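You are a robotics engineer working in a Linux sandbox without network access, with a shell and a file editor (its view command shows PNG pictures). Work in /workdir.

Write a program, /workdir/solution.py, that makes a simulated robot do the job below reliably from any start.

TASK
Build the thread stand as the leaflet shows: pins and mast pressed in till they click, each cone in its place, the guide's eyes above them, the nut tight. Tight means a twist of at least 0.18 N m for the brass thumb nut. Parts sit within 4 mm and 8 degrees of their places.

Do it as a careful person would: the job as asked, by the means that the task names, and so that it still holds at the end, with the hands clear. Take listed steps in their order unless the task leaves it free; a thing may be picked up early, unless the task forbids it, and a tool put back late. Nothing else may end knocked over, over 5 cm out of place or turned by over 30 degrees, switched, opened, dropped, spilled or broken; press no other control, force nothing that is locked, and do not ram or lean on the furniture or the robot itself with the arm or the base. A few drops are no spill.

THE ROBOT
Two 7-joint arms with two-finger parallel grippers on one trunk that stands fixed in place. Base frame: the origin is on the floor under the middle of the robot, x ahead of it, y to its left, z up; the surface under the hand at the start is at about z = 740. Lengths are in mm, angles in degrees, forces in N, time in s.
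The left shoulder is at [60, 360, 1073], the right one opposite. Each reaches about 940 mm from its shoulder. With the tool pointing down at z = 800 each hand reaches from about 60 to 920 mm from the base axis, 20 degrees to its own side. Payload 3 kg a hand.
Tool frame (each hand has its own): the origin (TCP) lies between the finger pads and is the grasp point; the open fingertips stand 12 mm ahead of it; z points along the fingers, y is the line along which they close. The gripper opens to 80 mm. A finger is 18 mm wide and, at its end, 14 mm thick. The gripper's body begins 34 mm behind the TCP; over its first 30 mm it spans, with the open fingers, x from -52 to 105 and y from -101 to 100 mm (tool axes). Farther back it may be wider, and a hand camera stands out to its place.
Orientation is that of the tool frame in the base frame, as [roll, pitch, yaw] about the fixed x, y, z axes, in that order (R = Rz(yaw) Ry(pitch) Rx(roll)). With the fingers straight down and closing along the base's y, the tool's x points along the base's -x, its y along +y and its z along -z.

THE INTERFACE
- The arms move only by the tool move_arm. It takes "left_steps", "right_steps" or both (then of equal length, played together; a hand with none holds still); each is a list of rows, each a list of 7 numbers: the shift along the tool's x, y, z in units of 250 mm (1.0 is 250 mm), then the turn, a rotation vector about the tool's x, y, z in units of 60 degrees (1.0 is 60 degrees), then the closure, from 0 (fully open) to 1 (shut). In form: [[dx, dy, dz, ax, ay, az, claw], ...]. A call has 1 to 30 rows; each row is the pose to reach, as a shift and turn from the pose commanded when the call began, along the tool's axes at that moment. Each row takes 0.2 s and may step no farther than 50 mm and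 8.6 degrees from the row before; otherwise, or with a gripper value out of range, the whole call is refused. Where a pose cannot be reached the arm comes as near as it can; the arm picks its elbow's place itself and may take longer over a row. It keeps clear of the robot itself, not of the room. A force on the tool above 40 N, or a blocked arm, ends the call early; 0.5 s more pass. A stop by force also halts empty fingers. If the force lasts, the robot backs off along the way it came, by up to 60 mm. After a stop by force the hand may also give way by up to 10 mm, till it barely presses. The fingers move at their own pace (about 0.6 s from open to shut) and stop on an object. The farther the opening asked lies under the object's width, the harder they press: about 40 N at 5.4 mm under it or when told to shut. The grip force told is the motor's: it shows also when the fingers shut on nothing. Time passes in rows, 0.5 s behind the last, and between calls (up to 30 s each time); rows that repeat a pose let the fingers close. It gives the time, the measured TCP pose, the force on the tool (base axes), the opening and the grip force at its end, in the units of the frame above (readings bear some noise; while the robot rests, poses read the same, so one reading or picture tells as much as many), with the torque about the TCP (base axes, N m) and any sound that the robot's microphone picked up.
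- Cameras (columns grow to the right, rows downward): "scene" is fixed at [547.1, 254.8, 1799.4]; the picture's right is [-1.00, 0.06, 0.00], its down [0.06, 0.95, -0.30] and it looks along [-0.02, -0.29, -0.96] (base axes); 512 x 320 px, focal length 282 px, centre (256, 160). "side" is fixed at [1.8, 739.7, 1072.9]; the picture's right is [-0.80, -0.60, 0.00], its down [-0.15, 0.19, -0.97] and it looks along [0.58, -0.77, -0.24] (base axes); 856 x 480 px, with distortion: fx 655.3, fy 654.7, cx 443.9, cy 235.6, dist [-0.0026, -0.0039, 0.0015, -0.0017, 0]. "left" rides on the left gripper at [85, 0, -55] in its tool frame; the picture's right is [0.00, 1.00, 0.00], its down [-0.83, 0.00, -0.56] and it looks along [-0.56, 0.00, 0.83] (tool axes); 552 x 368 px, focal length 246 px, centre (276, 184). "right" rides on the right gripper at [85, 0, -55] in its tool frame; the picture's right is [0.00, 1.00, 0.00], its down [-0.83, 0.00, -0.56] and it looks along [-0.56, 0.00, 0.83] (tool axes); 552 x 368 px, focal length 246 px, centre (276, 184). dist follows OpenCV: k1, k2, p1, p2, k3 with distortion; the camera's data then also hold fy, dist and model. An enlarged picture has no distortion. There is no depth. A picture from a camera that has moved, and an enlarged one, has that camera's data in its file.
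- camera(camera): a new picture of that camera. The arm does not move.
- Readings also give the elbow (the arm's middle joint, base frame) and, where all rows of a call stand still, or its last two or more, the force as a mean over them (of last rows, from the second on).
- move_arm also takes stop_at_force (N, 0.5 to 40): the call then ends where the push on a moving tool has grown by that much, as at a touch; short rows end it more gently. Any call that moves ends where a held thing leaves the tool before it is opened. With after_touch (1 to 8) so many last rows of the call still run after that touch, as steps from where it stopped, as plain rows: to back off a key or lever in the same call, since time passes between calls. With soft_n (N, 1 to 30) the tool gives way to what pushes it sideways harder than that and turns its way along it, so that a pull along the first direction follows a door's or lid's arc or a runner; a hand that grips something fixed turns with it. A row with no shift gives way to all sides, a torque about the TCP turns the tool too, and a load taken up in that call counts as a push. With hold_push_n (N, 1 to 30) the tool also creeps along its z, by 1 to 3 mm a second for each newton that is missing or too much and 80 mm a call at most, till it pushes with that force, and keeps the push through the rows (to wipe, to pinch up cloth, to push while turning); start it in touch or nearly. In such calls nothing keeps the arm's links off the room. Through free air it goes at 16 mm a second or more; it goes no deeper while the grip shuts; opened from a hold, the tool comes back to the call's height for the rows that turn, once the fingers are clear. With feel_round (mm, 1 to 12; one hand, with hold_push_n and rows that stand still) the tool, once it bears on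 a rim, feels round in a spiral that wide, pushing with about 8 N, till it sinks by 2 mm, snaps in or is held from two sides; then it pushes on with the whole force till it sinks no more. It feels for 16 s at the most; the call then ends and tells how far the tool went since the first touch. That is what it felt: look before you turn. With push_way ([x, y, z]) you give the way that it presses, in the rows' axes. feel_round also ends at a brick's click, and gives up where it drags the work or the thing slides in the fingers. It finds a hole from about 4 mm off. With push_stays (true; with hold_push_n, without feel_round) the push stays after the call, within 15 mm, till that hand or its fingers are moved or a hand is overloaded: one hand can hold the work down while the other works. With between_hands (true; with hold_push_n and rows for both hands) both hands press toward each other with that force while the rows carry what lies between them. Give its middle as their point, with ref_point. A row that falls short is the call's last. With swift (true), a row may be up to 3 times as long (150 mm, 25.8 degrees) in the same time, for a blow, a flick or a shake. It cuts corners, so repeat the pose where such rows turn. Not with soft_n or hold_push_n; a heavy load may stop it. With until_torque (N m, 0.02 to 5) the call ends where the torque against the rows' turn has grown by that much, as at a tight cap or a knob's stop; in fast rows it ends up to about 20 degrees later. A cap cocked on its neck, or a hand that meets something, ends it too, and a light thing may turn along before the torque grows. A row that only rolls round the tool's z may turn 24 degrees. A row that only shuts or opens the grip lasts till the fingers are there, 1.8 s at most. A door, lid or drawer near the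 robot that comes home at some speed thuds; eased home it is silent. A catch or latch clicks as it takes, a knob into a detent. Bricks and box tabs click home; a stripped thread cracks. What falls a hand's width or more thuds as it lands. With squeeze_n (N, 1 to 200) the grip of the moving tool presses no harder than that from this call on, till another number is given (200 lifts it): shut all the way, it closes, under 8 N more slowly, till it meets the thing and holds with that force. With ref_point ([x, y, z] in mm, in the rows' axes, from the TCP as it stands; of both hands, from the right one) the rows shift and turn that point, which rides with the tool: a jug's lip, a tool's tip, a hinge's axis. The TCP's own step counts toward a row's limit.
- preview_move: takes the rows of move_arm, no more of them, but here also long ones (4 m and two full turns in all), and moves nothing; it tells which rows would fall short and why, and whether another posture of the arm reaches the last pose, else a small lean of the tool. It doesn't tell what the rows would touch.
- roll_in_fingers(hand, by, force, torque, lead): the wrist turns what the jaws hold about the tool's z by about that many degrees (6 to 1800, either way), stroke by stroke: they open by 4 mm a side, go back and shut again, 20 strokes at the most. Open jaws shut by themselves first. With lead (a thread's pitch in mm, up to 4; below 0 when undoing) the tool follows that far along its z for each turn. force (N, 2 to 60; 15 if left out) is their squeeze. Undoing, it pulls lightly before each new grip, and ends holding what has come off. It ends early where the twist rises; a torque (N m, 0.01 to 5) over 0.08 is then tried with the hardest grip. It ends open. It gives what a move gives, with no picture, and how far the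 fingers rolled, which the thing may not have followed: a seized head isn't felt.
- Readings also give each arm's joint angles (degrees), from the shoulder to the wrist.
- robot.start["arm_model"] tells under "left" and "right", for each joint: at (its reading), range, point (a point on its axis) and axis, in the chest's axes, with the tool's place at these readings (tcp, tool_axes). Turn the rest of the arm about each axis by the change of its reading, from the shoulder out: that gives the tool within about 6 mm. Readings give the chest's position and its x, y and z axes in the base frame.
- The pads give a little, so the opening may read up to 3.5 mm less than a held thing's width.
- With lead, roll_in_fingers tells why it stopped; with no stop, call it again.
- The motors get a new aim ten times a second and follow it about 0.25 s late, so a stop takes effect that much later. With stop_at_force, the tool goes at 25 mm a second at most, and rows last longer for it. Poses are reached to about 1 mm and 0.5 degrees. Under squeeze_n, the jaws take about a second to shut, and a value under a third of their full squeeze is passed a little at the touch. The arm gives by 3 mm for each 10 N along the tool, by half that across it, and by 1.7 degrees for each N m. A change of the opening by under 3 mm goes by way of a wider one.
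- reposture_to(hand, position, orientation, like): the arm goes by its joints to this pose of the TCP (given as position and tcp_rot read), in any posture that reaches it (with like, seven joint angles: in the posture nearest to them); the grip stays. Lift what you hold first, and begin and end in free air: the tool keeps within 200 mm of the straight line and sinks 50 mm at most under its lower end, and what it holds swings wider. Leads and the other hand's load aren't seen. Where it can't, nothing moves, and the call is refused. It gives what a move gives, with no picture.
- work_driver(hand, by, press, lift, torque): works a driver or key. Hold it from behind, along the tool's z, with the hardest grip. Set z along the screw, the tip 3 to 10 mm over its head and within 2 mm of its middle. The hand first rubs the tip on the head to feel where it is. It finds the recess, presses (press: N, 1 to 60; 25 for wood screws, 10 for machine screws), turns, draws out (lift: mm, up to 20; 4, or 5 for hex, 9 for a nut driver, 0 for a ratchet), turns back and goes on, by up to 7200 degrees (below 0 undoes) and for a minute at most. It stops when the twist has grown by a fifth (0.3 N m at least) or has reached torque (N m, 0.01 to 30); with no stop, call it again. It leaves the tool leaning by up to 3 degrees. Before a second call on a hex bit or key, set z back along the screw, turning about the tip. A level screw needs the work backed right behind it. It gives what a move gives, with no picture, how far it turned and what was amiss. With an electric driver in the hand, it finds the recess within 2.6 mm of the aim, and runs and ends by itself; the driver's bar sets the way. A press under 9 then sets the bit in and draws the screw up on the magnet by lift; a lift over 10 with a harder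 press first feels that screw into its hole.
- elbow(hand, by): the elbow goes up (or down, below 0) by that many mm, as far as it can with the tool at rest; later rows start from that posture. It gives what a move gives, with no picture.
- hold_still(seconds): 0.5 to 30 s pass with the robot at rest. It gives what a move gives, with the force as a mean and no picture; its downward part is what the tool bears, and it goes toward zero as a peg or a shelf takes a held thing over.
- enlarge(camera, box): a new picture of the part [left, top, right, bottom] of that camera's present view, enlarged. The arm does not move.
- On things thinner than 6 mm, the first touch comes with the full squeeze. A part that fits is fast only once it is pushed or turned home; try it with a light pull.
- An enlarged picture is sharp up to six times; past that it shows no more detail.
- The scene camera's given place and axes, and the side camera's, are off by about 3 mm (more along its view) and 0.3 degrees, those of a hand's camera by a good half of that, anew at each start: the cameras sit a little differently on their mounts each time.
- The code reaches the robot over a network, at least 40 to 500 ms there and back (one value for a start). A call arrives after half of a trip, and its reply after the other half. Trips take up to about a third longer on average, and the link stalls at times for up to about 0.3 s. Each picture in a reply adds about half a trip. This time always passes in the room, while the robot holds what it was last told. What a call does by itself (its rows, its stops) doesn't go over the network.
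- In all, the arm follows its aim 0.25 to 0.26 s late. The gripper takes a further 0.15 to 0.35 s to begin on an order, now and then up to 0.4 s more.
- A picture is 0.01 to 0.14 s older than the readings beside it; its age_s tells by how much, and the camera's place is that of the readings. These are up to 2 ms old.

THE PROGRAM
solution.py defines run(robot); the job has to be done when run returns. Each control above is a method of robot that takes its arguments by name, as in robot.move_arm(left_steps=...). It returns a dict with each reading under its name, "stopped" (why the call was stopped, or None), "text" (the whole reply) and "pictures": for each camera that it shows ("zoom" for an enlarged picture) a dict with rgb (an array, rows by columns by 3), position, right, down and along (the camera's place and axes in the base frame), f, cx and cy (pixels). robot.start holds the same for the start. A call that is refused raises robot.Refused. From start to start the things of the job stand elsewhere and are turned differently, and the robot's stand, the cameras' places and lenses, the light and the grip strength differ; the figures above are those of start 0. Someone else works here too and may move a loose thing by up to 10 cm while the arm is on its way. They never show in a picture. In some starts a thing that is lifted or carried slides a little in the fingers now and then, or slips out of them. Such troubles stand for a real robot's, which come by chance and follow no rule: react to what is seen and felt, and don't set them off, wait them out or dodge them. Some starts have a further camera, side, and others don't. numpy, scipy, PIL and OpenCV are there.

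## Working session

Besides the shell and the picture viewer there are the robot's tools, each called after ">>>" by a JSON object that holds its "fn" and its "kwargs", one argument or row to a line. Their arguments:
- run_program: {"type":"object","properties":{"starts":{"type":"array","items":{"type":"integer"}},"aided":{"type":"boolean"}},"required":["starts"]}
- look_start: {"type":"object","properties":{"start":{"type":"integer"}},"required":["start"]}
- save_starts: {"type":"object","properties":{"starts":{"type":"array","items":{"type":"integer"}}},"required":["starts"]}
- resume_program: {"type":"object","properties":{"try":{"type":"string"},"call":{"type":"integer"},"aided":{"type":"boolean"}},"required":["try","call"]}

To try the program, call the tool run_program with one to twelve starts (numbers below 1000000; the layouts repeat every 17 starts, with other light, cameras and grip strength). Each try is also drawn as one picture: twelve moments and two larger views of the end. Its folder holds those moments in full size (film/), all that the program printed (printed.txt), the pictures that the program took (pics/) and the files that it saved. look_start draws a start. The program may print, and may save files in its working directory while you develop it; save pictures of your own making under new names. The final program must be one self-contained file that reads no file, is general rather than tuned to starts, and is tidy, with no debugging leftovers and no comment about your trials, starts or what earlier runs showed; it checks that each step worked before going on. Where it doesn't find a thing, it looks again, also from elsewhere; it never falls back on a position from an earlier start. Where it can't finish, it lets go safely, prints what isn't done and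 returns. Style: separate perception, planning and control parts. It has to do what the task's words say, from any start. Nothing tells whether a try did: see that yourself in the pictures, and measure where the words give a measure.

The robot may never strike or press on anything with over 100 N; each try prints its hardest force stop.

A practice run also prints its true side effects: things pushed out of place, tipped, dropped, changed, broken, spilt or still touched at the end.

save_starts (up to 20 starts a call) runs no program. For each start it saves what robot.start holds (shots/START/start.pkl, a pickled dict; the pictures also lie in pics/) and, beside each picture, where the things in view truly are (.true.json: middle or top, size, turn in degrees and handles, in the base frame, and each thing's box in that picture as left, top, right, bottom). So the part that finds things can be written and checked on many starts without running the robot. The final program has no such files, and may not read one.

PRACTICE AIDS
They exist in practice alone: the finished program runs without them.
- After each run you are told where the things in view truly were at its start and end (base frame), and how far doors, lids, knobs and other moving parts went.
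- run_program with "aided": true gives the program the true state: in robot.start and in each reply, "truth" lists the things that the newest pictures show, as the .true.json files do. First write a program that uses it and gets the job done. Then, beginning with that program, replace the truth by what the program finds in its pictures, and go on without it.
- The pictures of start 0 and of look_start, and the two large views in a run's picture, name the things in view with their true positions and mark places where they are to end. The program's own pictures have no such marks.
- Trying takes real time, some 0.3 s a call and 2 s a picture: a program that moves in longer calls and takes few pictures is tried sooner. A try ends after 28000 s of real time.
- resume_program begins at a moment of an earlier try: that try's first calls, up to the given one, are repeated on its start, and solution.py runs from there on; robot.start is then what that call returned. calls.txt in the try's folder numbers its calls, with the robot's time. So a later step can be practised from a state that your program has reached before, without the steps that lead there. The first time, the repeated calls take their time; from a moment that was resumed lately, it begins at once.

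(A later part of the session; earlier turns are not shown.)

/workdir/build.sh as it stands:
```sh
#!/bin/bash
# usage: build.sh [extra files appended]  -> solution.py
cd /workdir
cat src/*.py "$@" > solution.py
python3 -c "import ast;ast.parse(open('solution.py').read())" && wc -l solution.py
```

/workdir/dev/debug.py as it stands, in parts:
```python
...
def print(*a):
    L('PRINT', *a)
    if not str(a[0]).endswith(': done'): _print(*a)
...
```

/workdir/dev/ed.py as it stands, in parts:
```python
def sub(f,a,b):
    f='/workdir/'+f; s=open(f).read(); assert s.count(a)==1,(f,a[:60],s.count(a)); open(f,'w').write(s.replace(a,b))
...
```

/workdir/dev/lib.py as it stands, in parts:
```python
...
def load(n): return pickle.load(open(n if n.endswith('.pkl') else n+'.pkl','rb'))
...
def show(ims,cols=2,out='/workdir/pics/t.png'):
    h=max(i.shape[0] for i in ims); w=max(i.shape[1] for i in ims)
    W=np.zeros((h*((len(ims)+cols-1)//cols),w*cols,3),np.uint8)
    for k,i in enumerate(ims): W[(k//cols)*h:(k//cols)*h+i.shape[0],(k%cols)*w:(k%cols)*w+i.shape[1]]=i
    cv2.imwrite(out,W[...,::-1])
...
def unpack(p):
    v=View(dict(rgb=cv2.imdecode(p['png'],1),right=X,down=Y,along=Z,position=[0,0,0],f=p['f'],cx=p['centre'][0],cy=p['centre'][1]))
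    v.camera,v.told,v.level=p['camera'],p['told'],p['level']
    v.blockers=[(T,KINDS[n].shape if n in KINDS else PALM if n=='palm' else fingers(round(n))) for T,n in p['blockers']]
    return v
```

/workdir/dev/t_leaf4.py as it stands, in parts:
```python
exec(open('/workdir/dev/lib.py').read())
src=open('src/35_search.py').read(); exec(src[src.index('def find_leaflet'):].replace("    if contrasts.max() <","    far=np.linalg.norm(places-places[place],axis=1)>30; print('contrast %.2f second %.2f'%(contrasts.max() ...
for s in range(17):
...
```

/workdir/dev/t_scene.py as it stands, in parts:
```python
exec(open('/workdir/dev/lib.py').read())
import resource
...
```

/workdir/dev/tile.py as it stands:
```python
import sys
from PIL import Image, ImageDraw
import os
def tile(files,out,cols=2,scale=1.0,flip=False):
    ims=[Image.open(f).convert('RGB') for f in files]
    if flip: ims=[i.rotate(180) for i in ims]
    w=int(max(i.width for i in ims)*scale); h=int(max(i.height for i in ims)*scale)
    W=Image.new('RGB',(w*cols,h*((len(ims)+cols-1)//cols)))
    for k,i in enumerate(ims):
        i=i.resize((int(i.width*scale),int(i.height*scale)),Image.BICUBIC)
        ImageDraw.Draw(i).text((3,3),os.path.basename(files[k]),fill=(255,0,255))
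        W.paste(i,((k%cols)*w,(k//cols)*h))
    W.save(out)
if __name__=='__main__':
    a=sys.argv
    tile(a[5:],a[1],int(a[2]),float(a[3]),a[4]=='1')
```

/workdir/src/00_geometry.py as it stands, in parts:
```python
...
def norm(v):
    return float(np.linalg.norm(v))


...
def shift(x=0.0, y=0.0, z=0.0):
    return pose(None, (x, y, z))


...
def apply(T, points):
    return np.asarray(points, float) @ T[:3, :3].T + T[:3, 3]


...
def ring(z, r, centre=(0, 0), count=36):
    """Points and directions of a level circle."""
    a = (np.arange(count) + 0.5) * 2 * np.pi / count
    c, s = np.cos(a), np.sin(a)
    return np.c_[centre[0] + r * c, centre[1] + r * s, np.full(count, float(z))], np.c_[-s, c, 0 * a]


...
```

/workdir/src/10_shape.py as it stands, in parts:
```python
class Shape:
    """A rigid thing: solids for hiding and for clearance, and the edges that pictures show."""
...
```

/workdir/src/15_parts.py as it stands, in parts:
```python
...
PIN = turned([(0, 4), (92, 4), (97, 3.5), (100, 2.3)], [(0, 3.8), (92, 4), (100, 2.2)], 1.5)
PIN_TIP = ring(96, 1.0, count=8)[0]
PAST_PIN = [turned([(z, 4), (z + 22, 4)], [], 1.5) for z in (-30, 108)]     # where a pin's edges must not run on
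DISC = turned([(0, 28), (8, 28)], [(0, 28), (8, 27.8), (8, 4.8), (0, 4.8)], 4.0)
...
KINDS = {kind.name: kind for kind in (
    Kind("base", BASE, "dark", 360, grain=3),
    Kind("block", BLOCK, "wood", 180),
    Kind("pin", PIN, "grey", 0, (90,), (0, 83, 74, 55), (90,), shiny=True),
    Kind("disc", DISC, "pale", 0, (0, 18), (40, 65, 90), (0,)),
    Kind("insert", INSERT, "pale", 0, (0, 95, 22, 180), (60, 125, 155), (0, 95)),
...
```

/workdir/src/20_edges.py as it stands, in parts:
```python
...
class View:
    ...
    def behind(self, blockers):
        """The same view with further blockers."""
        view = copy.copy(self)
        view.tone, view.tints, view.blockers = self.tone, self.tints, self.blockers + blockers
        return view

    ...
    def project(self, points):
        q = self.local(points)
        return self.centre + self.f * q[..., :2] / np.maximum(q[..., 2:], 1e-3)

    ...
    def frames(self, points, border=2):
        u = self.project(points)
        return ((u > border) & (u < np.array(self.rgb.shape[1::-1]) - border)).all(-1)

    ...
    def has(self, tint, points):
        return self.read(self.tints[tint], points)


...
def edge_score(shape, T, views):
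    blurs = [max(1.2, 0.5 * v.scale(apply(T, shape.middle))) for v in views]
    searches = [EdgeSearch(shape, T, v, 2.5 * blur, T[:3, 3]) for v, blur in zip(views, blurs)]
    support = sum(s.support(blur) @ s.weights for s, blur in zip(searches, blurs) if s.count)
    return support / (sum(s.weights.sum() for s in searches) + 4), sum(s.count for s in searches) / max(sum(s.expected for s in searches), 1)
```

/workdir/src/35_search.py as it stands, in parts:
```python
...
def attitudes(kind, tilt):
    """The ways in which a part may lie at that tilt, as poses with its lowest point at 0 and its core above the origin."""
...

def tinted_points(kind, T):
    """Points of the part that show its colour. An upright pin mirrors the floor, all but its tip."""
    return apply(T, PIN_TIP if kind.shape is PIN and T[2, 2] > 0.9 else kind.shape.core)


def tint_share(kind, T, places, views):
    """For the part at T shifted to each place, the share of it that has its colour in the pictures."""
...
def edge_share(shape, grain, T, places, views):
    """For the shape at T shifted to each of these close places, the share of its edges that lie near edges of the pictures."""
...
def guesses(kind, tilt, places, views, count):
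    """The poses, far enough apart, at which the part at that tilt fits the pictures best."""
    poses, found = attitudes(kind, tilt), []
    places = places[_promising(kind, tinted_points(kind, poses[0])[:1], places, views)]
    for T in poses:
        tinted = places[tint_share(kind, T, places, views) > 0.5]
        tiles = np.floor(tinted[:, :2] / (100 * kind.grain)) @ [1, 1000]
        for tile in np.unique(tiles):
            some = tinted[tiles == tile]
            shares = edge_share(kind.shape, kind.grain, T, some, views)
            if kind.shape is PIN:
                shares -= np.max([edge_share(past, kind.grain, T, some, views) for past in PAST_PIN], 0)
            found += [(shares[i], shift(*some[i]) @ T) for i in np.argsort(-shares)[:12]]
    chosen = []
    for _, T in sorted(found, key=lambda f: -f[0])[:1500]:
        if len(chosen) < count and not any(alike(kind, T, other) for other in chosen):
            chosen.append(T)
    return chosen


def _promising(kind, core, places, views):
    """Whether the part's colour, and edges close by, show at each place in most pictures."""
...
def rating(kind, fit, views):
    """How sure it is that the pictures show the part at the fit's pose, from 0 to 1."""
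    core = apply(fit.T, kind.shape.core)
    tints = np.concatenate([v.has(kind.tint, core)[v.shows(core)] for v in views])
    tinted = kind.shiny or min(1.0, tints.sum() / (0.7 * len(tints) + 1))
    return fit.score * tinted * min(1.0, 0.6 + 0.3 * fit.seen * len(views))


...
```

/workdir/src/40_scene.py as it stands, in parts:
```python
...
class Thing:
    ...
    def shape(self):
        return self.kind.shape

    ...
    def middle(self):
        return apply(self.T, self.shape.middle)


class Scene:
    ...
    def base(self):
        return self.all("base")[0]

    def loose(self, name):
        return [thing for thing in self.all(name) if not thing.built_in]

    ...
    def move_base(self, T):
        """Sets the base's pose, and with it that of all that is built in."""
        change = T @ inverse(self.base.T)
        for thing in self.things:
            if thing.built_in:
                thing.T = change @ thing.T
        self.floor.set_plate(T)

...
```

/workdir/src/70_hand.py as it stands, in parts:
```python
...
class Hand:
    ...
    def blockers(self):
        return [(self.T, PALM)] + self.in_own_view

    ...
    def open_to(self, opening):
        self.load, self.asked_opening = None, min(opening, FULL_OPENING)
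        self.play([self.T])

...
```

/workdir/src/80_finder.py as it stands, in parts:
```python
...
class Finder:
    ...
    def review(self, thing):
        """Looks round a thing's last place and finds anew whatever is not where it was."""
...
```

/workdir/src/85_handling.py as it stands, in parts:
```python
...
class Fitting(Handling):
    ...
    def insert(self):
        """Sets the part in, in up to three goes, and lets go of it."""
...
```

```bash
cd /workdir && export OMP_NUM_THREADS=1 OPENBLAS_NUM_THREADS=1; cat dev/lib.py; cat > /tmp/sp.py <<'E'
import sys; sys.path.insert(0,'/workdir/dev')
from lib import *
import lib
cv2.setNumThreads(1)
d=load('/workdir/runs/030_start41/stock003'); V=[unpack(p) for p in d['views']]
sc=Scene(d['mat']); sc.things=[Thing(KINDS[n],T) for n,T in d['known']]; sc.base.built_in=True; sc.move_base(sc.base.T)
o=[o for o in d['truth'] if 'pin' in o['name'] and abs(o['centre'][0]-597)<10][0]; print(o)
k=KINDS['pin']; P=np.array([[*o['centre'][:2],749.]]); V=[v.behind(sc.blockers()) for v in V]
T=attitudes(k,0)[0]; print(T)
print('prom',lib._promising(k,tinted_points(k,T)[:1],P,V),'tint',tint_share(k,T,P,V),'edge',edge_share(PIN,1,T,P,V),[edge_share(p,1,T,P,V) for p in PAST_PIN])
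ims=[]
for v in V:
    u=v.project(P[0]+[0,0,96]); print(u, v.rgb[int(u[1]),int(u[0])] if v.frames(P[0]+[0,0,96]) else None, v.has('grey',P+PIN_TIP).mean())
    c=v.project(P[0]+[0,0,50]).astype(int); im=cv2.copyMakeBorder(v.rgb,200,200,200,200,cv2.BORDER_CONSTANT)[c[1]+140:c[1]+260,c[0]+140:c[0]+260]
    ims.append(cv2.resize(im,None,fx=3,fy=3,interpolation=cv2.INTER_CUBIC))
show(ims,3)
E
python3 /tmp/sp.py
```

```text
import glob,pickle,json,sys,os,time
for _f in sorted(glob.glob('/workdir/src/*.py')):
    exec(compile(open(_f).read(),_f,'exec'))
def load(n): return pickle.load(open(n if n.endswith('.pkl') else n+'.pkl','rb'))
def draw(view,items,s=2,gamma=0.7):
    im=cv2.resize((255*(view.rgb/255.)**gamma).astype(np.uint8),None,fx=s,fy=s,interpolation=cv2.INTER_CUBIC)
    for shape,T in items:
        e=EdgeSearch(shape,T,view,3,T[:3,3])
        if not e.count: continue
        for u,w in zip(view.project(e.points),e.support(max(1.2,.5*view.scale(T[:3,3])))):
            cv2.circle(im,(int((u[0]*s-.5)*16),int((u[1]*s-.5)*16)),14,(0,255,255) if w>0.35 else (255,0,0),-1,cv2.LINE_AA,4)
    return im
def show(ims,cols=2,out='/workdir/pics/t.png'):
    h=max(i.shape[0] for i in ims); w=max(i.shape[1] for i in ims)
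    W=np.zeros((h*((len(ims)+cols-1)//cols),w*cols,3),np.uint8)
    for k,i in enumerate(ims): W[(k//cols)*h:(k//cols)*h+i.shape[0],(k%cols)*w:(k%cols)*w+i.shape[1]]=i
    cv2.imwrite(out,W[...,::-1])
np.set_printoptions(precision=2,suppress=True,linewidth=170)
CAL=load('/workdir/data/cal') if os.path.exists('/workdir/data/cal.pkl') else {}
@cache
def ccal(s,hand):
    V=[View(v['pic']) for v in load(f'/workdir/data/survey{s}')['views'] if v['hand']==hand]
    return Calibration(CAL[s][hand],shift(0,0,749-CAL[s][hand+'mat'][2,3]),np.median(np.concatenate([v.rgb[v.tints['green'],1] for v in V])))
def cview(p,hand,s): return View(p,ccal(s,hand))
def close(name,s=7):
    p=load(glob.glob(f'/workdir/runs/01[0-4]_start7/{name}.pkl')[0]); v=cview(p,p['hand'],s); v.p=p; return v
def truth_of(v,name): return [(o['centre'],o['yaw'],o['tilt']) for o in v.p['state'].get('truth',[]) if name in o['name']]
def survey(s):
    d=load(f'/workdir/data/survey{s}'); V=[cview(v['pic'],v['hand'],s) for v in d['views']]
    T={}
    for src in [d['start']['truth']]+[v['truth'] for v in d['views']]:
        for o in src or []:
            if not any(o['name']==p['name'] and norm(np.array(o['centre'])-p['centre'])<12 for p in T.values()): T[len(T)]=o
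    st=load(f'/workdir/shots/{s}/start')
    m0=find_mat([View(st['pictures'][k]) for k in ('scene','left','right')])
    mat=fit_edges(MAT,m0,V,25,prior([30,30,.1],[.01,.01,4]),finest=2.5).T
    return V,Floor(mat),list(T.values()),d
NAME={'base':'stand base','pin':'pin','disc':'disc','insert':'insert','red cone':'red','yellow cone':'yellow','blue cone':'blue','mast':'mast','guide':'guide','nut':'nut'}
def unpack(p):
    v=View(dict(rgb=cv2.imdecode(p['png'],1),right=X,down=Y,along=Z,position=[0,0,0],f=p['f'],cx=p['centre'][0],cy=p['centre'][1]))
    v.camera,v.told,v.level=p['camera'],p['told'],p['level']
    v.blockers=[(T,KINDS[n].shape if n in KINDS else PALM if n=='palm' else fingers(round(n))) for T,n in p['blockers']]
    return v
{'name': 'steel spool pin', 'centre': [597.0, 103.0, 799.0], 'size': [8.0, 8.0, 100.0], 'yaw': -129.0, 'tilt': 0, 'foot_top_z': [749.0, 849.0]}
[[ 1.    0.    0.    0.96]
 [ 0.    1.    0.   -0.62]
 [ 0.    0.    1.    0.  ]
 [ 0.    0.    0.    1.  ]]
prom [ True] tint [0.89] edge [107.55] [array([66.88]), array([4.15])]
[265.   319.47] [153 143 131] 1.0
[267.74 301.4 ] [152 144 133] 1.0
[282.38 302.39] [154 146 136] 1.0
```

View /workdir/pics/t.png

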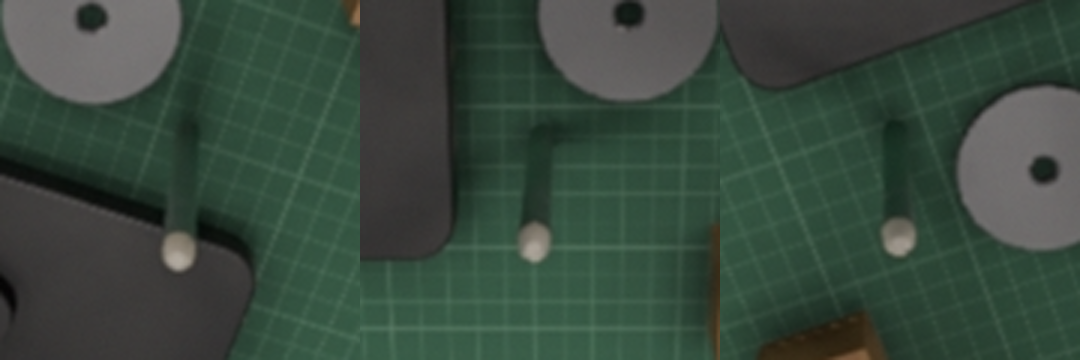

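```bash
cd /workdir && export OMP_NUM_THREADS=1 OPENBLAS_NUM_THREADS=1; python3 - <<'E'
import sys; sys.path.insert(0,'dev')
from ed import *
sub('src/35_search.py','''            if kind.shape is PIN:
                shares -= np.max([edge_share(past, kind.grain, T, some, views) for past in PAST_PIN], 0)''','''            if kind.shape is PIN:
                shares -= np.max([edge_share(past, kind.grain, T, some, views) for past in PAST_PIN[tilt == 0:]], 0)''')
E
cat dev/ed.py; time python3 dev/refind.py 030_start41 003 -v
```

```text
def sub(f,a,b):
    f='/workdir/'+f; s=open(f).read(); assert s.count(a)==1,(f,a[:60],s.count(a)); open(f,'w').write(s.replace(a,b))
def block(f,start,end,new):
    f='/workdir/'+f; s=open(f).read(); i=s.index(start); j=s.index(end,i) if end else len(s); open(f,'w').write(s[:i]+new+s[j:])
pin 90 7.9s [(0.44, 560, 78, 771, 1), (0.42, 559, 78, 771, 1), (0.3, 363, 260, 753, 1)]
pin 0 0.4s [(0.34, 598, 102, 799, 1), (0.17, 761, 85, 790, 0), (0.08, 596, -43, 817, 1)]
pin 83 8.3s [(0.23, 367, 255, 758, 1), (0.23, 369, 231, 761, 1), (0.18, 570, 75, 771, 1)]
pin 74 7.6s [(0.2, 371, 221, 765, 0), (0.2, 375, 219, 769, 0), (0.17, 703, 87, 746, 1)]
pin 55 6.5s [(0.22, 735, 139, 773, 0), (0.14, 697, 72, 762, 0), (0.12, 779, 176, 765, 0)]
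  examine pin 0.44 [560.  78. 771.] 90 31s
  examine pin 0.42 [559.  78. 771.] 90 31s
  examine pin 0.34 [598. 102. 799.] 0 31s
FOUND pin 0.34 [597.79 102.19 799.1 ] axis [0. 0. 1.] 31s
[(1, 0.0), (1, 0.0), (1, 0.0)]
[('steel spool pin', [648.0, 260.0, 804.0], 0), ('steel spool pin', [648.0, 220.0, 804.0], 0), ('steel spool pin', [597.0, 103.0, 799.0], 0)]
real	0m31.563s
user	0m31.438s
sys	0m0.104s
```

```bash
cd /workdir && cat /tmp/cfg.py; grep -a -n -E "DROP|STEP|PRINT|STOCK" runs/030_start41/log.txt | head -20; sed -n '/c40 /,/c60 /p' runs/030_start41/log.txt | cut -c1-190; ls runs/030_start41 | head -30
```

```text
RESUME='/workdir/runs/027_start37/state0072.pkl'
def AFTER(job):
    _S['calls']=81; sc=job.scene; h=job.crew.hands[0]
    t=min(sc.loose('pin'),key=lambda t:norm(t.middle[:2]-[647,370])); t.T=shift(*(h.T[:3,3]-[0,0,82])); h.open_to(22); job.finder.review(t)
    job.groups=job.groups[:1]
23:STOCK 18 (0.3,) ['leaflet', 'base', 'block', 'red cone', 'yellow cone', 'blue cone', 'mast', 'guide', 'disc', 'insert', 'nut', 'pin']
42:STEP left pin call 40 cpu 129
54:DROP left pin 6 13 [604.04 110.97 884.3 ]
56:PRINT (practice) let go of the pin; trying again
64:STOCK 3 (0.45, array([604.03829067, 110.96573573, 749.03042956])) ['pin']
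78:STOCK 15 (0.3,) ['pin']
80:STEP middle pin call 86 cpu 620
90:DROP middle pin 9 13 [577.44  23.47 882.93]
92:PRINT (practice) let go of the pin; trying again
98:STOCK 3 (0.45, array([577.44373532,  23.46714978, 749.03042956])) ['pin']
100:STEP right pin call 103 cpu 695
127:PRINT right pin: done
128:STEP left pin call 129 cpu 701
134:PRINT the pin is not where it was; trying again
143:STOCK 3 (0.45, array([ 382.11961543, -164.69598791,  749.03042956])) ['pin']
145:STEP middle pin call 144 cpu 744
149:PRINT the pin is not where it was; trying again
153:STOCK 3 (0.45, array([ 500.48179351, -139.08696316,  749.03042956])) ['pin']
170:STOCK 15 (0.3,) ['pin']
172:STEP left pin call 180 cpu 1313
calls.txt
film
film.png
fits
log.txt
pics
printed.txt
solution.py
state0040.pkl
state0086.pkl
state0103.pkl
state0129.pkl
state0144.pkl
state0180.pkl
state0219.pkl
state0251.pkl
state0286.pkl
state0323.pkl
state0365.pkl
state0413.pkl
state0415.pkl
state0442.pkl
state0469.pkl
state0516.pkl
state0539.pkl
state0548.pkl
state0575.pkl
state0595.pkl
state0601.pkl
state0618.pkl
```

```bash
cd /workdir && sed -n '42,64p' runs/030_start41/log.txt | cut -c1-200; echo; grep -a -n -E "DROP|STEP|PRINT|STOCK" runs/030_start46/log.txt | head -8;  sed -n '/STEP left pin call 44/,/STOCK/p' runs/030_start46/log.txt | cut -c1-200 | head -30
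```

```text
STEP left pin call 40 cpu 129
PLAN pin [649. 180. 804.] seat left cost 0.15 pitch 0 h 82 op 22 slide 0 out [0. 0. 0.] pick y 150 place z [-0. -0. -1.] 1s
  c41 t117 l move 14  [648.7, 181.6, 888.6] F [0.7, 0.8, -0.6] op 21.9 g0 ey 340  
f002 part pin r 0.48 seen 0.74 at [648.64 180.08 753.6 ] d [0.01 0.3  0.  ] [-0.  -0.1 -0. ] sd [0.6 0.8 0.7] tilt 0.0 ERR [ 0.6  0.1 -0.4] tilt 0
  c43 t119 l move 3  [648.6, 179.9, 879.9] F [0.2, 0.6, 0.0] op 21.9 g0 ey 341  
  c44 t121 l move 6 {'stop_at_force': 6.0} [648.5, 179.8, 838.7] F [-0.4, 0.1, 0.7] op 21.9 g0 ey 345  
  c45 t123 l move 2  [648.7, 179.8, 835.1] F [0.4, -0.7, -0.2] op 21.9 g0 ey 348  
  c46 t124 l move 1  [648.7, 180.5, 834.7] F [0.4, -0.2, 0.6] op 7.4 g26 ey 344  
  c47 t126 l move 3 {'stop_at_force': 12} [648.9, 180.1, 850.0] F [-0.6, 1.4, -0.7] op 7.4 g26 ey 344  
  c48 t127 l move 3  [648.8, 180.5, 890.0] F [0.3, 0.9, -0.5] op 7.4 g26 ey 346  
  c49 t134 r move 28  [378.5, -540.4, 1122.2] F [-0.2, -0.3, -0.7] op 79.9 g0 ey -313  
  c50 t136 l move 7  [604.4, 111.2, 915.4] F [-0.5, -0.1, -1.2] op 7.4 g26 ey 332  
DROP left pin 6 13 [604.04 110.97 884.3 ]
  c51 t138 l move 2  [596.8, 98.4, 915.3] F [0.1, 0.7, -0.1] op 14.5 g0 ey 330  heard: thud
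PRINT (practice) let go of the pin; trying again
  c52 t141 l move 5 {'stop_at_force': 15} [596.6, 98.9, 955.1] F [-0.2, -0.3, -0.8] op 14.5 g0 ey 334  
  c53 t142 l move 1  [596.5, 98.8, 955.2] F [0.0, 0.0, 0.7] op 21.5 g0 ey 334  
  c54 t144 l move 7  [430.2, 116.9, 976.1] F [-0.2, -0.4, -0.5] op 21.5 g0 ey 308  
  c55 t146 l repo 0  [413.3, 122.0, 983.1] F [1.0, 0.6, 0.1] op 21.5 g0 ey 332  
  c56 t149 l move 10  [588.0, 155.7, 1022.1] F [-0.1, 0.2, -0.3] op 21.5 g0 ey 306  
  c58 t153 l move 14  [557.2, 110.4, 1025.9] F [0.3, -0.2, -0.4] op 21.5 g0 ey 307  
  c60 t158 l move 14  [587.3, 65.7, 1024.3] F [-0.9, -0.6, 0.2] op 21.5 g0 ey 301  
STOCK 3 (0.45, array([604.03829067, 110.96573573, 749.03042956])) ['pin']

27:STOCK 18 (0.3,) ['leaflet', 'base', 'block', 'red cone', 'yellow cone', 'blue cone', 'mast', 'guide', 'disc', 'insert', 'nut', 'pin']
46:STEP left pin call 44 cpu 128
60:PRINT the pin slipped out of the fingers; trying again
66:STOCK 3 (0.45, array([518.72937627, 225.31909663, 749.09154694])) ['pin']
68:STEP middle pin call 64 cpu 178
79:DROP middle pin 13 14 [494.35 110.01 883.82]
81:PRINT (practice) let go of the pin over its seat
87:PRINT the pin is not where it was; trying again
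STEP left pin call 44 cpu 128
PLAN pin [590. 341. 804.] seat left cost 0.30 pitch 0 h 82 op 22 slide 0 out [0. 0. 0.] pick y 166 place z [ 0. -0. -1.] 1s
  c45 t106 l move 13  [590.9, 341.2, 889.1] F [-0.5, 0.3, -0.1] op 21.9 g0 ey 371  
f002 part pin r 0.53 seen 0.74 at [590.14 340.35 754.  ] d [ 0.01 -0.26 -0.  ] [ 0.  0. -0.] sd [0.5 0.8 0.7] tilt 0.1 ERR [ 0.2  0.4 -0. ] tilt 0
  c47 t108 l move 3  [590.7, 341.7, 880.4] F [0.3, -0.5, -0.5] op 21.9 g0 ey 366  
  c48 t110 l move 6 {'stop_at_force': 6.0} [589.7, 340.5, 838.3] F [-0.1, 0.0, 0.4] op 21.9 g0 ey 368  
  c49 t111 l move 2  [589.5, 340.5, 835.6] F [-0.4, -0.6, 0.1] op 21.9 g0 ey 369  
  c50 t112 l move 1  [589.6, 340.5, 835.6] F [-0.1, 1.4, 0.6] op 7.2 g33 ey 369  
  c51 t114 l move 3 {'stop_at_force': 12} [589.4, 340.4, 850.1] F [0.0, 0.3, -0.8] op 7.2 g34 ey 370  
  c52 t115 l move 3  [589.3, 340.5, 890.9] F [0.4, -0.2, 0.2] op 7.2 g34 ey 365  
  c53 t118 r move 14  [434.1, -177.7, 1052.7] F [-0.1, 0.4, 0.0] op 80.3 g0 ey -370  
  c54 t120 r repo 0  [431.0, -194.0, 1056.7] F [-0.5, -0.3, 0.9] op 80.3 g0 ey -345  
  c55 t123 r move 14  [381.6, -391.4, 1121.8] F [0.8, -0.2, -0.4] op 80.3 g0 ey -293  
  c56 t126 l move 13  [518.5, 225.3, 914.2] F [0.1, -0.5, 0.0] op 0.0 g27 ey 340 stopped in row 11 (left hand): the held thing left the tool; the commanded pose is now the measured one 
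PRINT the pin slipped out of the fingers; trying again
  c57 t128 l move 5 {'stop_at_force': 15} [518.9, 225.7, 953.7] F [0.2, 0.1, -0.6] op 0.0 g26 ey 338  
  c58 t129 l move 1  [518.9, 225.6, 953.7] F [0.8, 0.0, -0.3] op 22.0 g0 ey 338  
  c59 t133 l move 17  [503.9, 272.6, 1024.3] F [-0.1, -0.2, 0.4] op 22.0 g0 ey 346  
  c61 t137 l move 14  [468.2, 224.8, 1024.3] F [0.3, -0.1, 0.1] op 22.0 g0 ey 344  
  c63 t141 l move 14  [503.3, 179.0, 1024.4] F [-0.1, -0.1, 0.7] op 22.0 g0 ey 342  
STOCK 3 (0.45, array([518.72937627, 225.31909663, 749.09154694])) ['pin']
```

```bash
cd /workdir && cat > /tmp/cfg.py <<'E'

_k = os.getcwd().split('start')[-1][:2]
RESUME, _C, _P = {'41': ('/workdir/runs/030_start41/state0040.pkl', 53, [649, 180]), '46': ('/workdir/runs/030_start46/state0044.pkl', 58, [590, 341])}[_k]
def AFTER(job):
    _S['calls']=_C; sc=job.scene; h=job.crew.hands[0]
    t=min(sc.loose('pin'),key=lambda t:norm(t.middle[:2]-_P)); t.T=shift(*(h.T[:3,3]-[0,0,122])); h.open_to(22); job.finder.review(t)
    job.groups=job.groups[:1]
E
./build.sh dev/debug.py /tmp/cfg.py
```

```text
2794 solution.py
```

>>> {"fn": "resume_program", "kwargs": {
  "try": "030_start41",
  "call": 53,
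  "aided": true
}}

```text
start 41: the program ran to its end; ended at 352 s after 91 calls; force stops 0; side effects: none; picture: runs/031_start41/film.png
truly, at the start (base frame, mm): thread stand base middle [573.0, -50.0, 771.0], turned -90.0 degrees; grey cone disc middle [527.0, 251.0, 753.0], turned 150.0 degrees; white cone insert middle [679.0, -347.0, 768.0], turned -44.0 degrees; red thread cone middle [508.0, -310.0, 800.0], turned 64.0 degrees; grey cone disc middle [556.0, 130.0, 753.0], turned -69.0 degrees; white cone insert middle [549.0, -489.0, 759.0], turned -43.0 degrees; yellow thread cone middle [616.0, -267.0, 800.0], turned 75.0 degrees; grey cone disc middle [445.0, 104.0, 753.0], turned -158.0 degrees; white cone insert middle [681.0, -155.0, 768.0], turned -13.0 degrees; blue thread cone middle [682.0, -44.0, 800.0], turned -95.0 degrees; thread guide middle [393.0, -171.0, 754.0], turned 95.0 degrees; steel spool pin middle [648.0, 260.0, 804.0], turned -90.0 degrees; steel spool pin middle [648.0, 220.0, 804.0], turned -90.0 degrees; steel spool pin middle [648.0, 180.0, 804.0], turned -90.0 degrees; square mast middle [378.0, 144.0, 769.0], turned 121.0 degrees; brass thumb nut middle [426.0, -35.0, 756.0], turned -3.0 degrees
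truly, at the end (base frame, mm): thread stand base middle [573.0, -50.0, 771.0], turned -90.0 degrees; grey cone disc middle [527.0, 251.0, 753.0], turned 150.0 degrees; white cone insert middle [679.0, -347.0, 768.0], turned -44.0 degrees; red thread cone middle [508.0, -310.0, 800.0], turned 64.0 degrees; grey cone disc middle [556.0, 130.0, 753.0], turned -69.0 degrees; white cone insert middle [549.0, -489.0, 759.0], turned -43.0 degrees; yellow thread cone middle [616.0, -267.0, 800.0], turned 75.0 degrees; grey cone disc middle [445.0, 104.0, 753.0], turned -158.0 degrees; white cone insert middle [681.0, -155.0, 768.0], turned -13.0 degrees; blue thread cone middle [682.0, -44.0, 800.0], turned -95.0 degrees; thread guide middle [393.0, -171.0, 754.0], turned 95.0 degrees; steel spool pin middle [551.0, -130.0, 817.0], turned -150.0 degrees; steel spool pin middle [551.0, -51.0, 817.0], turned 164.0 degrees; steel spool pin middle [551.0, 30.0, 817.0], turned -144.0 degrees; square mast middle [378.0, 144.0, 769.0], turned 121.0 degrees; brass thumb nut middle [426.0, -35.0, 756.0], turned -3.0 degrees
The thread stand is built.
```

```bash
cd /workdir; grep -a -E "PLAN|FOUND|PRINT|STOCK|EXAM|DROP|f0" runs/031_start41/log.txt | cut -c1-200; ls runs/031_start41/fits | grep exam
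```

```text
STOCK 3 (array([596.5       ,  98.8       , 749.03042956]),) ['pin']
f001 EXAM pin False 2 r 0.41->0.41 [562.  77. 771.] -> [562.4  77.2 770.8] tilt 90 ERR [-34.6 -25.8 -28.2] tilt 0
f002 EXAM pin True 2 r 0.35->0.44 [598. 102. 799.] -> [597.5 102.  799. ] tilt 0 ERR [ 0.5 -1.   0. ] tilt 0
FOUND pin 0.44 [597.45 102.03 799.  ] tilt 0 head -0.0 ERR [ 0.5 -1.   0. ] tilt 0 31s
PLAN pin [597. 102. 799.] seat left cost 0.02 pitch 0 h 82 op 22 slide 0 out [0. 0. 0.] pick y 90 place z [-0. -0. -1.] 1s
f004 part pin r 0.38 seen 1.00 at [597.68 101.83 749.03] d [ 0.29 -0.01 -0.01] [-0. -0.  0.] sd [0.8 0.5 0.7] tilt 0.2 ERR [ 0.7 -1.   0. ] tilt 0
f005 load pin r 0.56 seen 0.80 at [551.4   28.56 795.45] d [-0.19 -0.56  0.81] [-0.2 -0.6  0. ] sd [0.8 0.5 0.7] tilt 1.0 ERR [ 0.7 -0.9  0.4] tilt 0
f005 load base r 0.43 seen 0.65 at [573.3  -50.38 748.85] d [-0.04 -0.04 -0.21] [-0.1 -0.  -0.1] sd [0.6 0.6 0.6] tilt 0.1 ERR [ 0.3 -0.3 -0.9] tilt 0
f006 load pin r 0.55 seen 0.81 at [550.43  30.26 787.79] d [-0.03  0.32 -0.25] [0.  0.1 0. ] sd [0.7 0.5 0.6] tilt 0.5 ERR [-0.2 -0.8  0.8] tilt 1
f006 load base r 0.42 seen 0.60 at [573.46 -50.6  748.99] d [ 0.15 -0.21  0.14] [-0. -0. -0.] sd [0.5 0.5 0.6] tilt 0.1 ERR [ 0.4 -0.5 -0.8] tilt 0
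f007 seat pin r 0.60 seen 0.86 at [551.34  29.67 767.05] d [ 0.64 -0.18  0.25] [ 0.4  1.2 -0. ] sd [1.  1.1 1.1] tilt 1.2 ERR [ 0.3 -0.5  0. ] tilt 1
PRINT left pin: done
PLAN pin [648. 220. 804.] seat left cost 0.17 pitch 0 h 82 op 22 slide 0 out [0. 0. 0.] pick y 150 place z [ 0. -0. -1.] 1s
f008 part pin r 0.47 seen 0.74 at [648.86 220.14 753.83] d [0.42 0.27 0.01] [-0.  -0.1 -0. ] sd [0.6 0.8 0.7] tilt 0.1 ERR [ 0.9  0.  -0.2] tilt 0
f009 load pin r 0.56 seen 0.78 at [554.45 -51.46 797.27] d [-0.09  0.    1.13] [-0.6 -0.7  0. ] sd [0.7 0.7 0.7] tilt 1.4 ERR [-0.3 -0.5  0.3] tilt 0
f009 load base r 0.41 seen 0.67 at [573.72 -50.53 748.71] d [ 0.23  0.08 -0.27] [-0.  -0.1  0.2] sd [0.5 0.6 0.6] tilt 0.2 ERR [ 0.7 -0.5 -1. ] tilt 0
f010 load pin r 0.53 seen 0.77 at [551.35 -50.35 787.26] d [ 0.29 -0.2  -0.  ] [0.5 0.4 0. ] sd [0.6 0.6 0.7] tilt 0.3 ERR [ 0.6 -0.5  0.3] tilt 1
f010 load base r 0.40 seen 0.62 at [573.88 -50.71 748.66] d [ 0.15 -0.17 -0.05] [-0. -0. -0.] sd [0.5 0.5 0.6] tilt 0.2 ERR [ 0.8 -0.6 -1.1] tilt 0
f011 seat pin r 0.61 seen 0.86 at [551.11 -49.75 766.99] d [ 0.11 -0.39  0.37] [ 1.5  0.9 -0. ] sd [1.  1.2 1.1] tilt 1.5 ERR [-0.2  0.2 -0. ] tilt 2
PRINT middle pin: done
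PLAN pin [648. 260. 804.] seat left cost 0.04 pitch 0 h 82 op 22 slide 0 out [0. 0. 0.] pick y 105 place z [ 0. -0. -1.] 2s
f012 part pin r 0.48 seen 0.74 at [648.46 259.64 754.07] d [ 0.01 -0.23 -0.01] [-0. -0.  0.] sd [0.8 0.5 0.7] tilt 0.0 ERR [ 0.5 -0.4  0.1] tilt 0
f013 load pin r 0.54 seen 0.88 at [ 551.   -131.14  796.02] d [ 0.53 -0.49  0.44] [-0.3 -0.4  0. ] sd [0.6 0.7 0.7] tilt 1.0 ERR [ 0.6 -0.4  1. ] tilt 0
f013 load base r 0.40 seen 0.49 at [574.25 -50.22 748.52] d [ 0.36  0.51 -0.14] [-0.1 -0.  -0.1] sd [0.6 0.5 0.6] tilt 0.3 ERR [ 1.2 -0.1 -1.2] tilt 0
f014 load pin r 0.48 seen 0.80 at [ 551.86 -129.38  788.14] d [-0.19  0.52 -0.17] [0.4 0.3 0.1] sd [0.6 0.6 0.6] tilt 0.2 ERR [ 0.9 -0.5  0.1] tilt 0
f014 load base r 0.38 seen 0.49 at [574.13 -50.34 748.26] d [-0.11 -0.12 -0.25] [0. 0. 0.] sd [0.5 0.5 0.6] tilt 0.3 ERR [ 1.1 -0.2 -1.5] tilt 0
f015 seat pin r 0.53 seen 0.85 at [ 551.36 -130.2   766.18] d [ 0.05 -0.79 -0.37] [0.9 0.6 0. ] sd [1.  1.2 1.1] tilt 0.9 ERR [ 0.8 -0.8 -0.8] tilt 1
PRINT right pin: done
PRINT The thread stand is built.
f001_exam.jpg
f002_exam.jpg
```

>>> {"fn": "resume_program", "kwargs": {
  "try": "030_start46",
  "call": 58,
  "aided": true
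}}

```text
start 46: the program ran to its end; ended at 492 s after 155 calls; force stops 0; side effects: none; picture: runs/032_start46/film.png
truly, at the start (base frame, mm): thread stand base middle [519.0, 109.0, 771.0], turned -89.0 degrees; grey cone disc middle [447.0, 359.0, 753.0], turned -114.0 degrees; white cone insert middle [661.0, 19.0, 763.0], turned -157.0 degrees; red thread cone middle [529.0, -330.0, 791.0], turned -144.0 degrees; grey cone disc middle [396.0, 476.0, 751.0], turned -101.0 degrees; white cone insert middle [395.0, -304.0, 759.0], turned 125.0 degrees; yellow thread cone middle [714.0, -230.0, 791.0], turned -179.0 degrees; grey cone disc middle [674.0, 453.0, 744.0], turned -36.0 degrees; white cone insert middle [651.0, -285.0, 759.0], turned -102.0 degrees; blue thread cone middle [707.0, 98.0, 775.0], turned -83.0 degrees; thread guide middle [318.0, 34.0, 754.0], turned 153.0 degrees; steel spool pin middle [589.0, 420.0, 804.0], turned -89.0 degrees; steel spool pin middle [590.0, 380.0, 804.0], turned -89.0 degrees; steel spool pin middle [590.0, 340.0, 804.0], turned -89.0 degrees; square mast middle [321.0, 300.0, 769.0], turned 119.0 degrees; brass thumb nut middle [513.0, -134.0, 756.0], turned 153.0 degrees
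truly, at the end (base frame, mm): thread stand base middle [519.0, 109.0, 771.0], turned -89.0 degrees; grey cone disc middle [447.0, 359.0, 753.0], turned -114.0 degrees; white cone insert middle [661.0, 19.0, 763.0], turned -157.0 degrees; red thread cone middle [529.0, -330.0, 791.0], turned -144.0 degrees; grey cone disc middle [396.0, 476.0, 751.0], turned -101.0 degrees; white cone insert middle [395.0, -304.0, 759.0], turned 125.0 degrees; yellow thread cone middle [714.0, -230.0, 791.0], turned -179.0 degrees; grey cone disc middle [674.0, 453.0, 744.0], turned -36.0 degrees; white cone insert middle [651.0, -285.0, 759.0], turned -102.0 degrees; blue thread cone middle [707.0, 98.0, 775.0], turned -83.0 degrees; thread guide middle [318.0, 34.0, 754.0], turned 153.0 degrees; steel spool pin middle [498.0, 28.0, 817.0], turned -135.0 degrees; steel spool pin middle [497.0, 109.0, 817.0], turned 151.0 degrees; steel spool pin middle [496.0, 188.0, 817.0], turned -102.0 degrees; square mast middle [321.0, 300.0, 769.0], turned 119.0 degrees; brass thumb nut middle [513.0, -134.0, 756.0], turned 153.0 degrees
the pin slipped out of the fingers; trying again
the pin is not where it was; trying again
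The thread stand is built.
```

```bash
cd /workdir; grep -a -E "PLAN|FOUND|PRINT|STOCK|EXAM|DROP|part|END" runs/032_start46/log.txt | cut -c1-200; python3 dev/tile.py pics/t.png 1 1 0 runs/031_start41/fits/f001_exam.jpg runs/031_start41/fits/f002_exam.jpg
```

```text
STOCK 3 (array([518.7       , 225.7       , 749.09154694]),) ['pin']
f001 EXAM pin True 2 r 0.43->0.55 [548. 278. 799.] -> [548.1 277.6 798.9] tilt 0 ERR [ 0.1  0.6 -0.1] tilt 0
FOUND pin 0.55 [548.1  277.59 798.88] tilt 0 head -0.5 ERR [ 0.1  0.6 -0.1] tilt 0 39s
PLAN pin [548. 278. 799.] seat left cost 0.24 pitch 0 h 82 op 22 slide 0 out [0. 0. 0.] pick y 104 place z [ 0. -0. -1.] 1s
f003 part pin r 0.38 seen 1.00 at [547.35 277.24 749.1 ] d [-0.57 -0.28 -0.  ] [-0.  0.  0.] sd [0.8 0.5 0.7] tilt 0.2 ERR [-0.5  0.3  0.1] tilt 0
PRINT left pin: done
PLAN pin [590. 381. 804.] seat left cost 0.16 pitch 0 h 82 op 22 slide 0 out [0. 0. 0.] pick y 166 place z [ 0.  0. -1.] 1s
f007 part pin r 0.51 seen 0.74 at [589.32 380.38 753.92] d [-0.31 -0.44 -0.01] [0. 0. 0.] sd [0.5 0.8 0.7] tilt 0.1 ERR [-0.7  0.3 -0.1] tilt 0
PRINT the pin slipped out of the fingers; trying again
STOCK 3 (array([546.89928253, 197.10402926, 749.09154694]),) ['pin']
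f008 EXAM pin True 2 r 0.61->0.59 [488. 258. 753.] -> [487.2 262.  752.7] tilt 90 ERR [ 0.2  3.  -0.3] tilt 90
FOUND pin 0.59 [487.19 262.01 752.66] tilt 90 head 5.3 ERR [ 0.2  3.  -0.3] tilt 90 22s
PLAN pin [589. 421. 804.] seat left cost 0.01 pitch 0 h 82 op 22 slide 0 out [0. 0. 0.] pick y 121 place z [ 0.  0. -1.] 1s
f010 part pin r 0.45 seen 0.74 at [588.61 420.28 754.25] d [-0.55 -0.62 -0.02] [-0. -0. -0.] sd [0.7 0.6 0.7] tilt 0.2 ERR [-0.5  0.3  0.3] tilt 0
PRINT right pin: done
PLAN pin [487. 262. 753.] push left cost 0.00 pitch 0.0 h -19 op 0 slide 0.0 out [-85.  15.   0.] pick y -10  4s
f014 part pin r 0.40 seen 1.00 at [537.37 266.53 752.77] d [0.34 0.52 0.04] [-0.   0.  -0.6] sd [0.8 0.6 0.7] tilt 90.1 ERR [ 0.5  3.5 -0.3] tilt 90
PRINT the pin is not where it was; trying again
STOCK 3 (array([402.79690179, 277.20262936, 749.09154694]),) ['pin']
f015 EXAM pin True 2 r 0.69->0.63 [418. 266. 753.] -> [417.4 264.3 752.4] tilt 90 ERR [-1.6  1.3 -0.6] tilt 90
FOUND pin 0.63 [417.44 264.34 752.41] tilt 90 head 21.2 ERR [-1.6  1.3 -0.6] tilt 90 26s
PLAN pin [417. 264. 752.] seat right cost 1.94 pitch 90 h 82 op 22 slide 0 out [0. 0. 0.] pick y 111 place z [1.   0.01 0.  ] 1s
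f017 part pin r 0.59 seen 1.00 at [465.96 280.88 752.48] d [ 1.7  -1.   -0.05] [-0.  0. -0.] sd [0.7 0.5 0.7] tilt 89.9 ERR [ 0.1  0.3 -0.4] tilt 90
PRINT middle pin: done
PRINT The thread stand is built.
END cpu 109
```

View /workdir/pics/t.png

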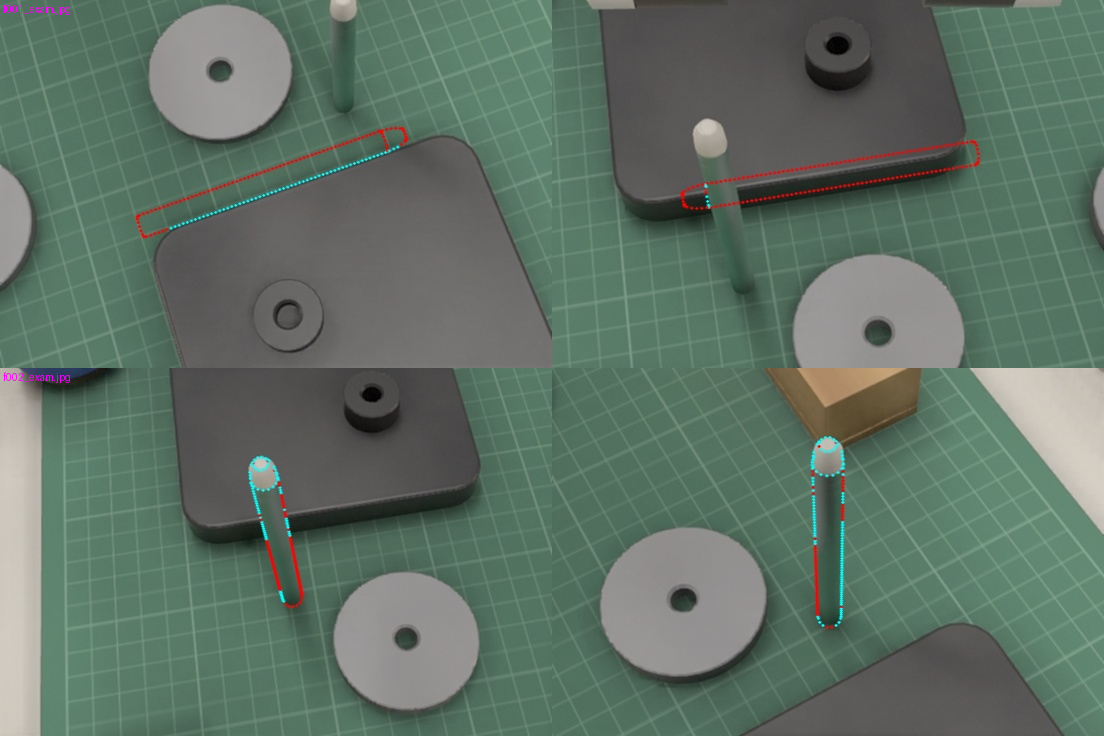

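```bash
cd /workdir && for r in runs/022_start3[569] runs/022_start44 runs/027_start3[48] runs/027_start40 runs/030_start4[25]; do echo $r $(grep -a "load base" $r/log.txt | sed -E 's/.*tilt ([0-9.]+) ERR \[ *([-0-9.]+) +([-0-9.]+) +([-0-9.]+) *\].*/\4(\1)/' | tr '\n' ' '); done
```

```text
runs/022_start35 -1.5(0.3) -1.7(0.3) -1.9(0.3) -2.1(0.3) -1.4(0.4) -1.1(0.4) -1.4(0.5) -1.4(0.6)
runs/022_start36 -0.8(0.3) -1.2(0.3) -1.4(0.3) -1.6(0.3) -1.5(0.4) -1.4(0.4) -1.4(0.2) -1.3(0.1)
runs/022_start39 -1.2(0.2) -1.2(0.2) -1.4(0.1) -1.3(0.1) -1.5(0.1) -1.6(0.2) -0.7(0.1) -0.6(0.1)
runs/022_start44 -0.7(0.1) -0.8(0.1) -1.(0.2) -1.3(0.2) -1.4(0.3) -1.6(0.3) -0.7(0.1) -0.6(0.1)
runs/027_start34 -0.6(0.1) -0.7(0.1) -0.8(0.1) -1.1(0.2) -1.3(0.2) -1.5(0.3) -1.7(0.3) -1.5(0.3) -1.2(0.3) -1.1(0.3)
runs/027_start38 -0.7(0.0) -0.8(0.0) -0.9(0.1) -0.9(0.1) -1.(0.2) -1.1(0.2) -1.(0.2) -1.(0.2)
runs/027_start40 -1.(0.2) -1.2(0.2) -1.4(0.2) -1.4(0.2) -1.1(0.2) -1.3(0.2) -1.2(0.2) -1.1(0.3)
runs/030_start42 -0.5(0.3) -0.5(0.4) -0.7(0.3) -0.8(0.3) -0.9(0.2) -1.(0.1) -0.9(0.1) -0.9(0.1)
runs/030_start45 -0.9(0.1) -1.1(0.1) -1.1(0.1) -1.1(0.2) -1.1(0.2) -1.1(0.4) -1.(0.4) -1.(0.4)
```

```bash
cd /workdir && export OMP_NUM_THREADS=1 OPENBLAS_NUM_THREADS=1; python3 - <<'E'
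import sys; sys.path.insert(0,'dev')
from ed import *
sub('src/15_parts.py','''PIN_TIP = ring(96, 1.0, count=8)[0]
''','''PIN_HEAD = Shape(PIN.solids, [ring(92, 4, count=16), ring(100, 2.2, count=12)], PIN.mantles[1:], 1.5)
PIN_TIP = ring(96, 1.0, count=8)[0]
''')
sub('src/35_search.py','''    return fit.score * tinted * min(1.0, 0.6 + 0.3 * fit.seen * len(views))''','''    score = fit.score
    if is_upright_pin(kind, fit.T):
        score = max(score, (score + edge_score(PIN_HEAD, fit.T, views)[0]) / 2)
    return score * tinted * min(1.0, 0.6 + 0.3 * fit.seen * len(views))''')
sub('src/35_search.py','''def tinted_points(kind, T):
    """Points of the part that show its colour. An upright pin mirrors the floor, all but its tip."""
    return apply(T, PIN_TIP if kind.shape is PIN and T[2, 2] > 0.9 else kind.shape.core)''','''def is_upright_pin(kind, T):
    """An upright pin mirrors the floor, so that its matt tip shows best."""
    return kind.shape is PIN and T[2, 2] > 0.9


def tinted_points(kind, T):
    """Points of the part that show its colour."""
    return apply(T, PIN_TIP if is_upright_pin(kind, T) else kind.shape.core)''')
E
cat > /tmp/sp2.py <<'E'
import sys; sys.path.insert(0,'/workdir/dev')
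from lib import *
cv2.setNumThreads(1)
print([(s.z0,s.z1) for s in PIN.mantles])
for f in ['031_start41/fits/f002','032_start46/fits/f001']:
    d=load('/workdir/runs/'+f); V=[unpack(p) for p in d['views']]; sc=Scene(d['mat']); sc.things=[Thing(KINDS[n],T) for n,T in d['things']]
    V=[v.behind(sc.blockers()) for v in V]; T=d['thing'][1]
    print(f,[np.round([edge_score(s,T,vs)[0] for s in (PIN,PIN_HEAD)],2) for vs in (V,V[:1],V[1:])])
E
python3 /tmp/sp2.py; (python3 dev/refind.py 030_start41 003 -v | grep -E "pin 0|exam|FOUND") & (python3 dev/refind.py 030_start46 $(ls runs/030_start46 | grep stock | sed -n 2p | sed 's/stock//;s/.pkl//') -v | grep -E "pin 0|exam|FOUND"); wait
```

```text
[(0, 92), (92, 97), (97, 100)]
031_start41/fits/f002 [array([0.44, 0.7 ]), array([0.41, 0.67]), array([0.46, 0.63])]
032_start46/fits/f001 [array([0.55, 0.76]), array([0.55, 0.7 ]), array([0.52, 0.72])]
pin 0 0.7s [(0.49, 598, 102, 799, 1), (0.17, 761, 85, 790, 0), (0.1, 596, -43, 817, 1)]
  examine pin 0.49 [598. 102. 799.] 0 28s
FOUND pin 0.49 [597.79 102.19 799.1 ] axis [0. 0. 1.] 28s
pin 0 0.5s [(0.56, 548, 277, 799, 1), (0.23, 666, 126, 790, 1), (0.15, 610, 436, 799, 1)]
  examine pin 0.56 [548. 277. 799.] 0 31s
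FOUND pin 0.56 [548.19 277.42 799.03] axis [0. 0. 1.] 31s
```

```bash
cd /workdir && cp -r src backup/src_032 && ./build.sh dev/debug.py
```

```text
2796 solution.py
```

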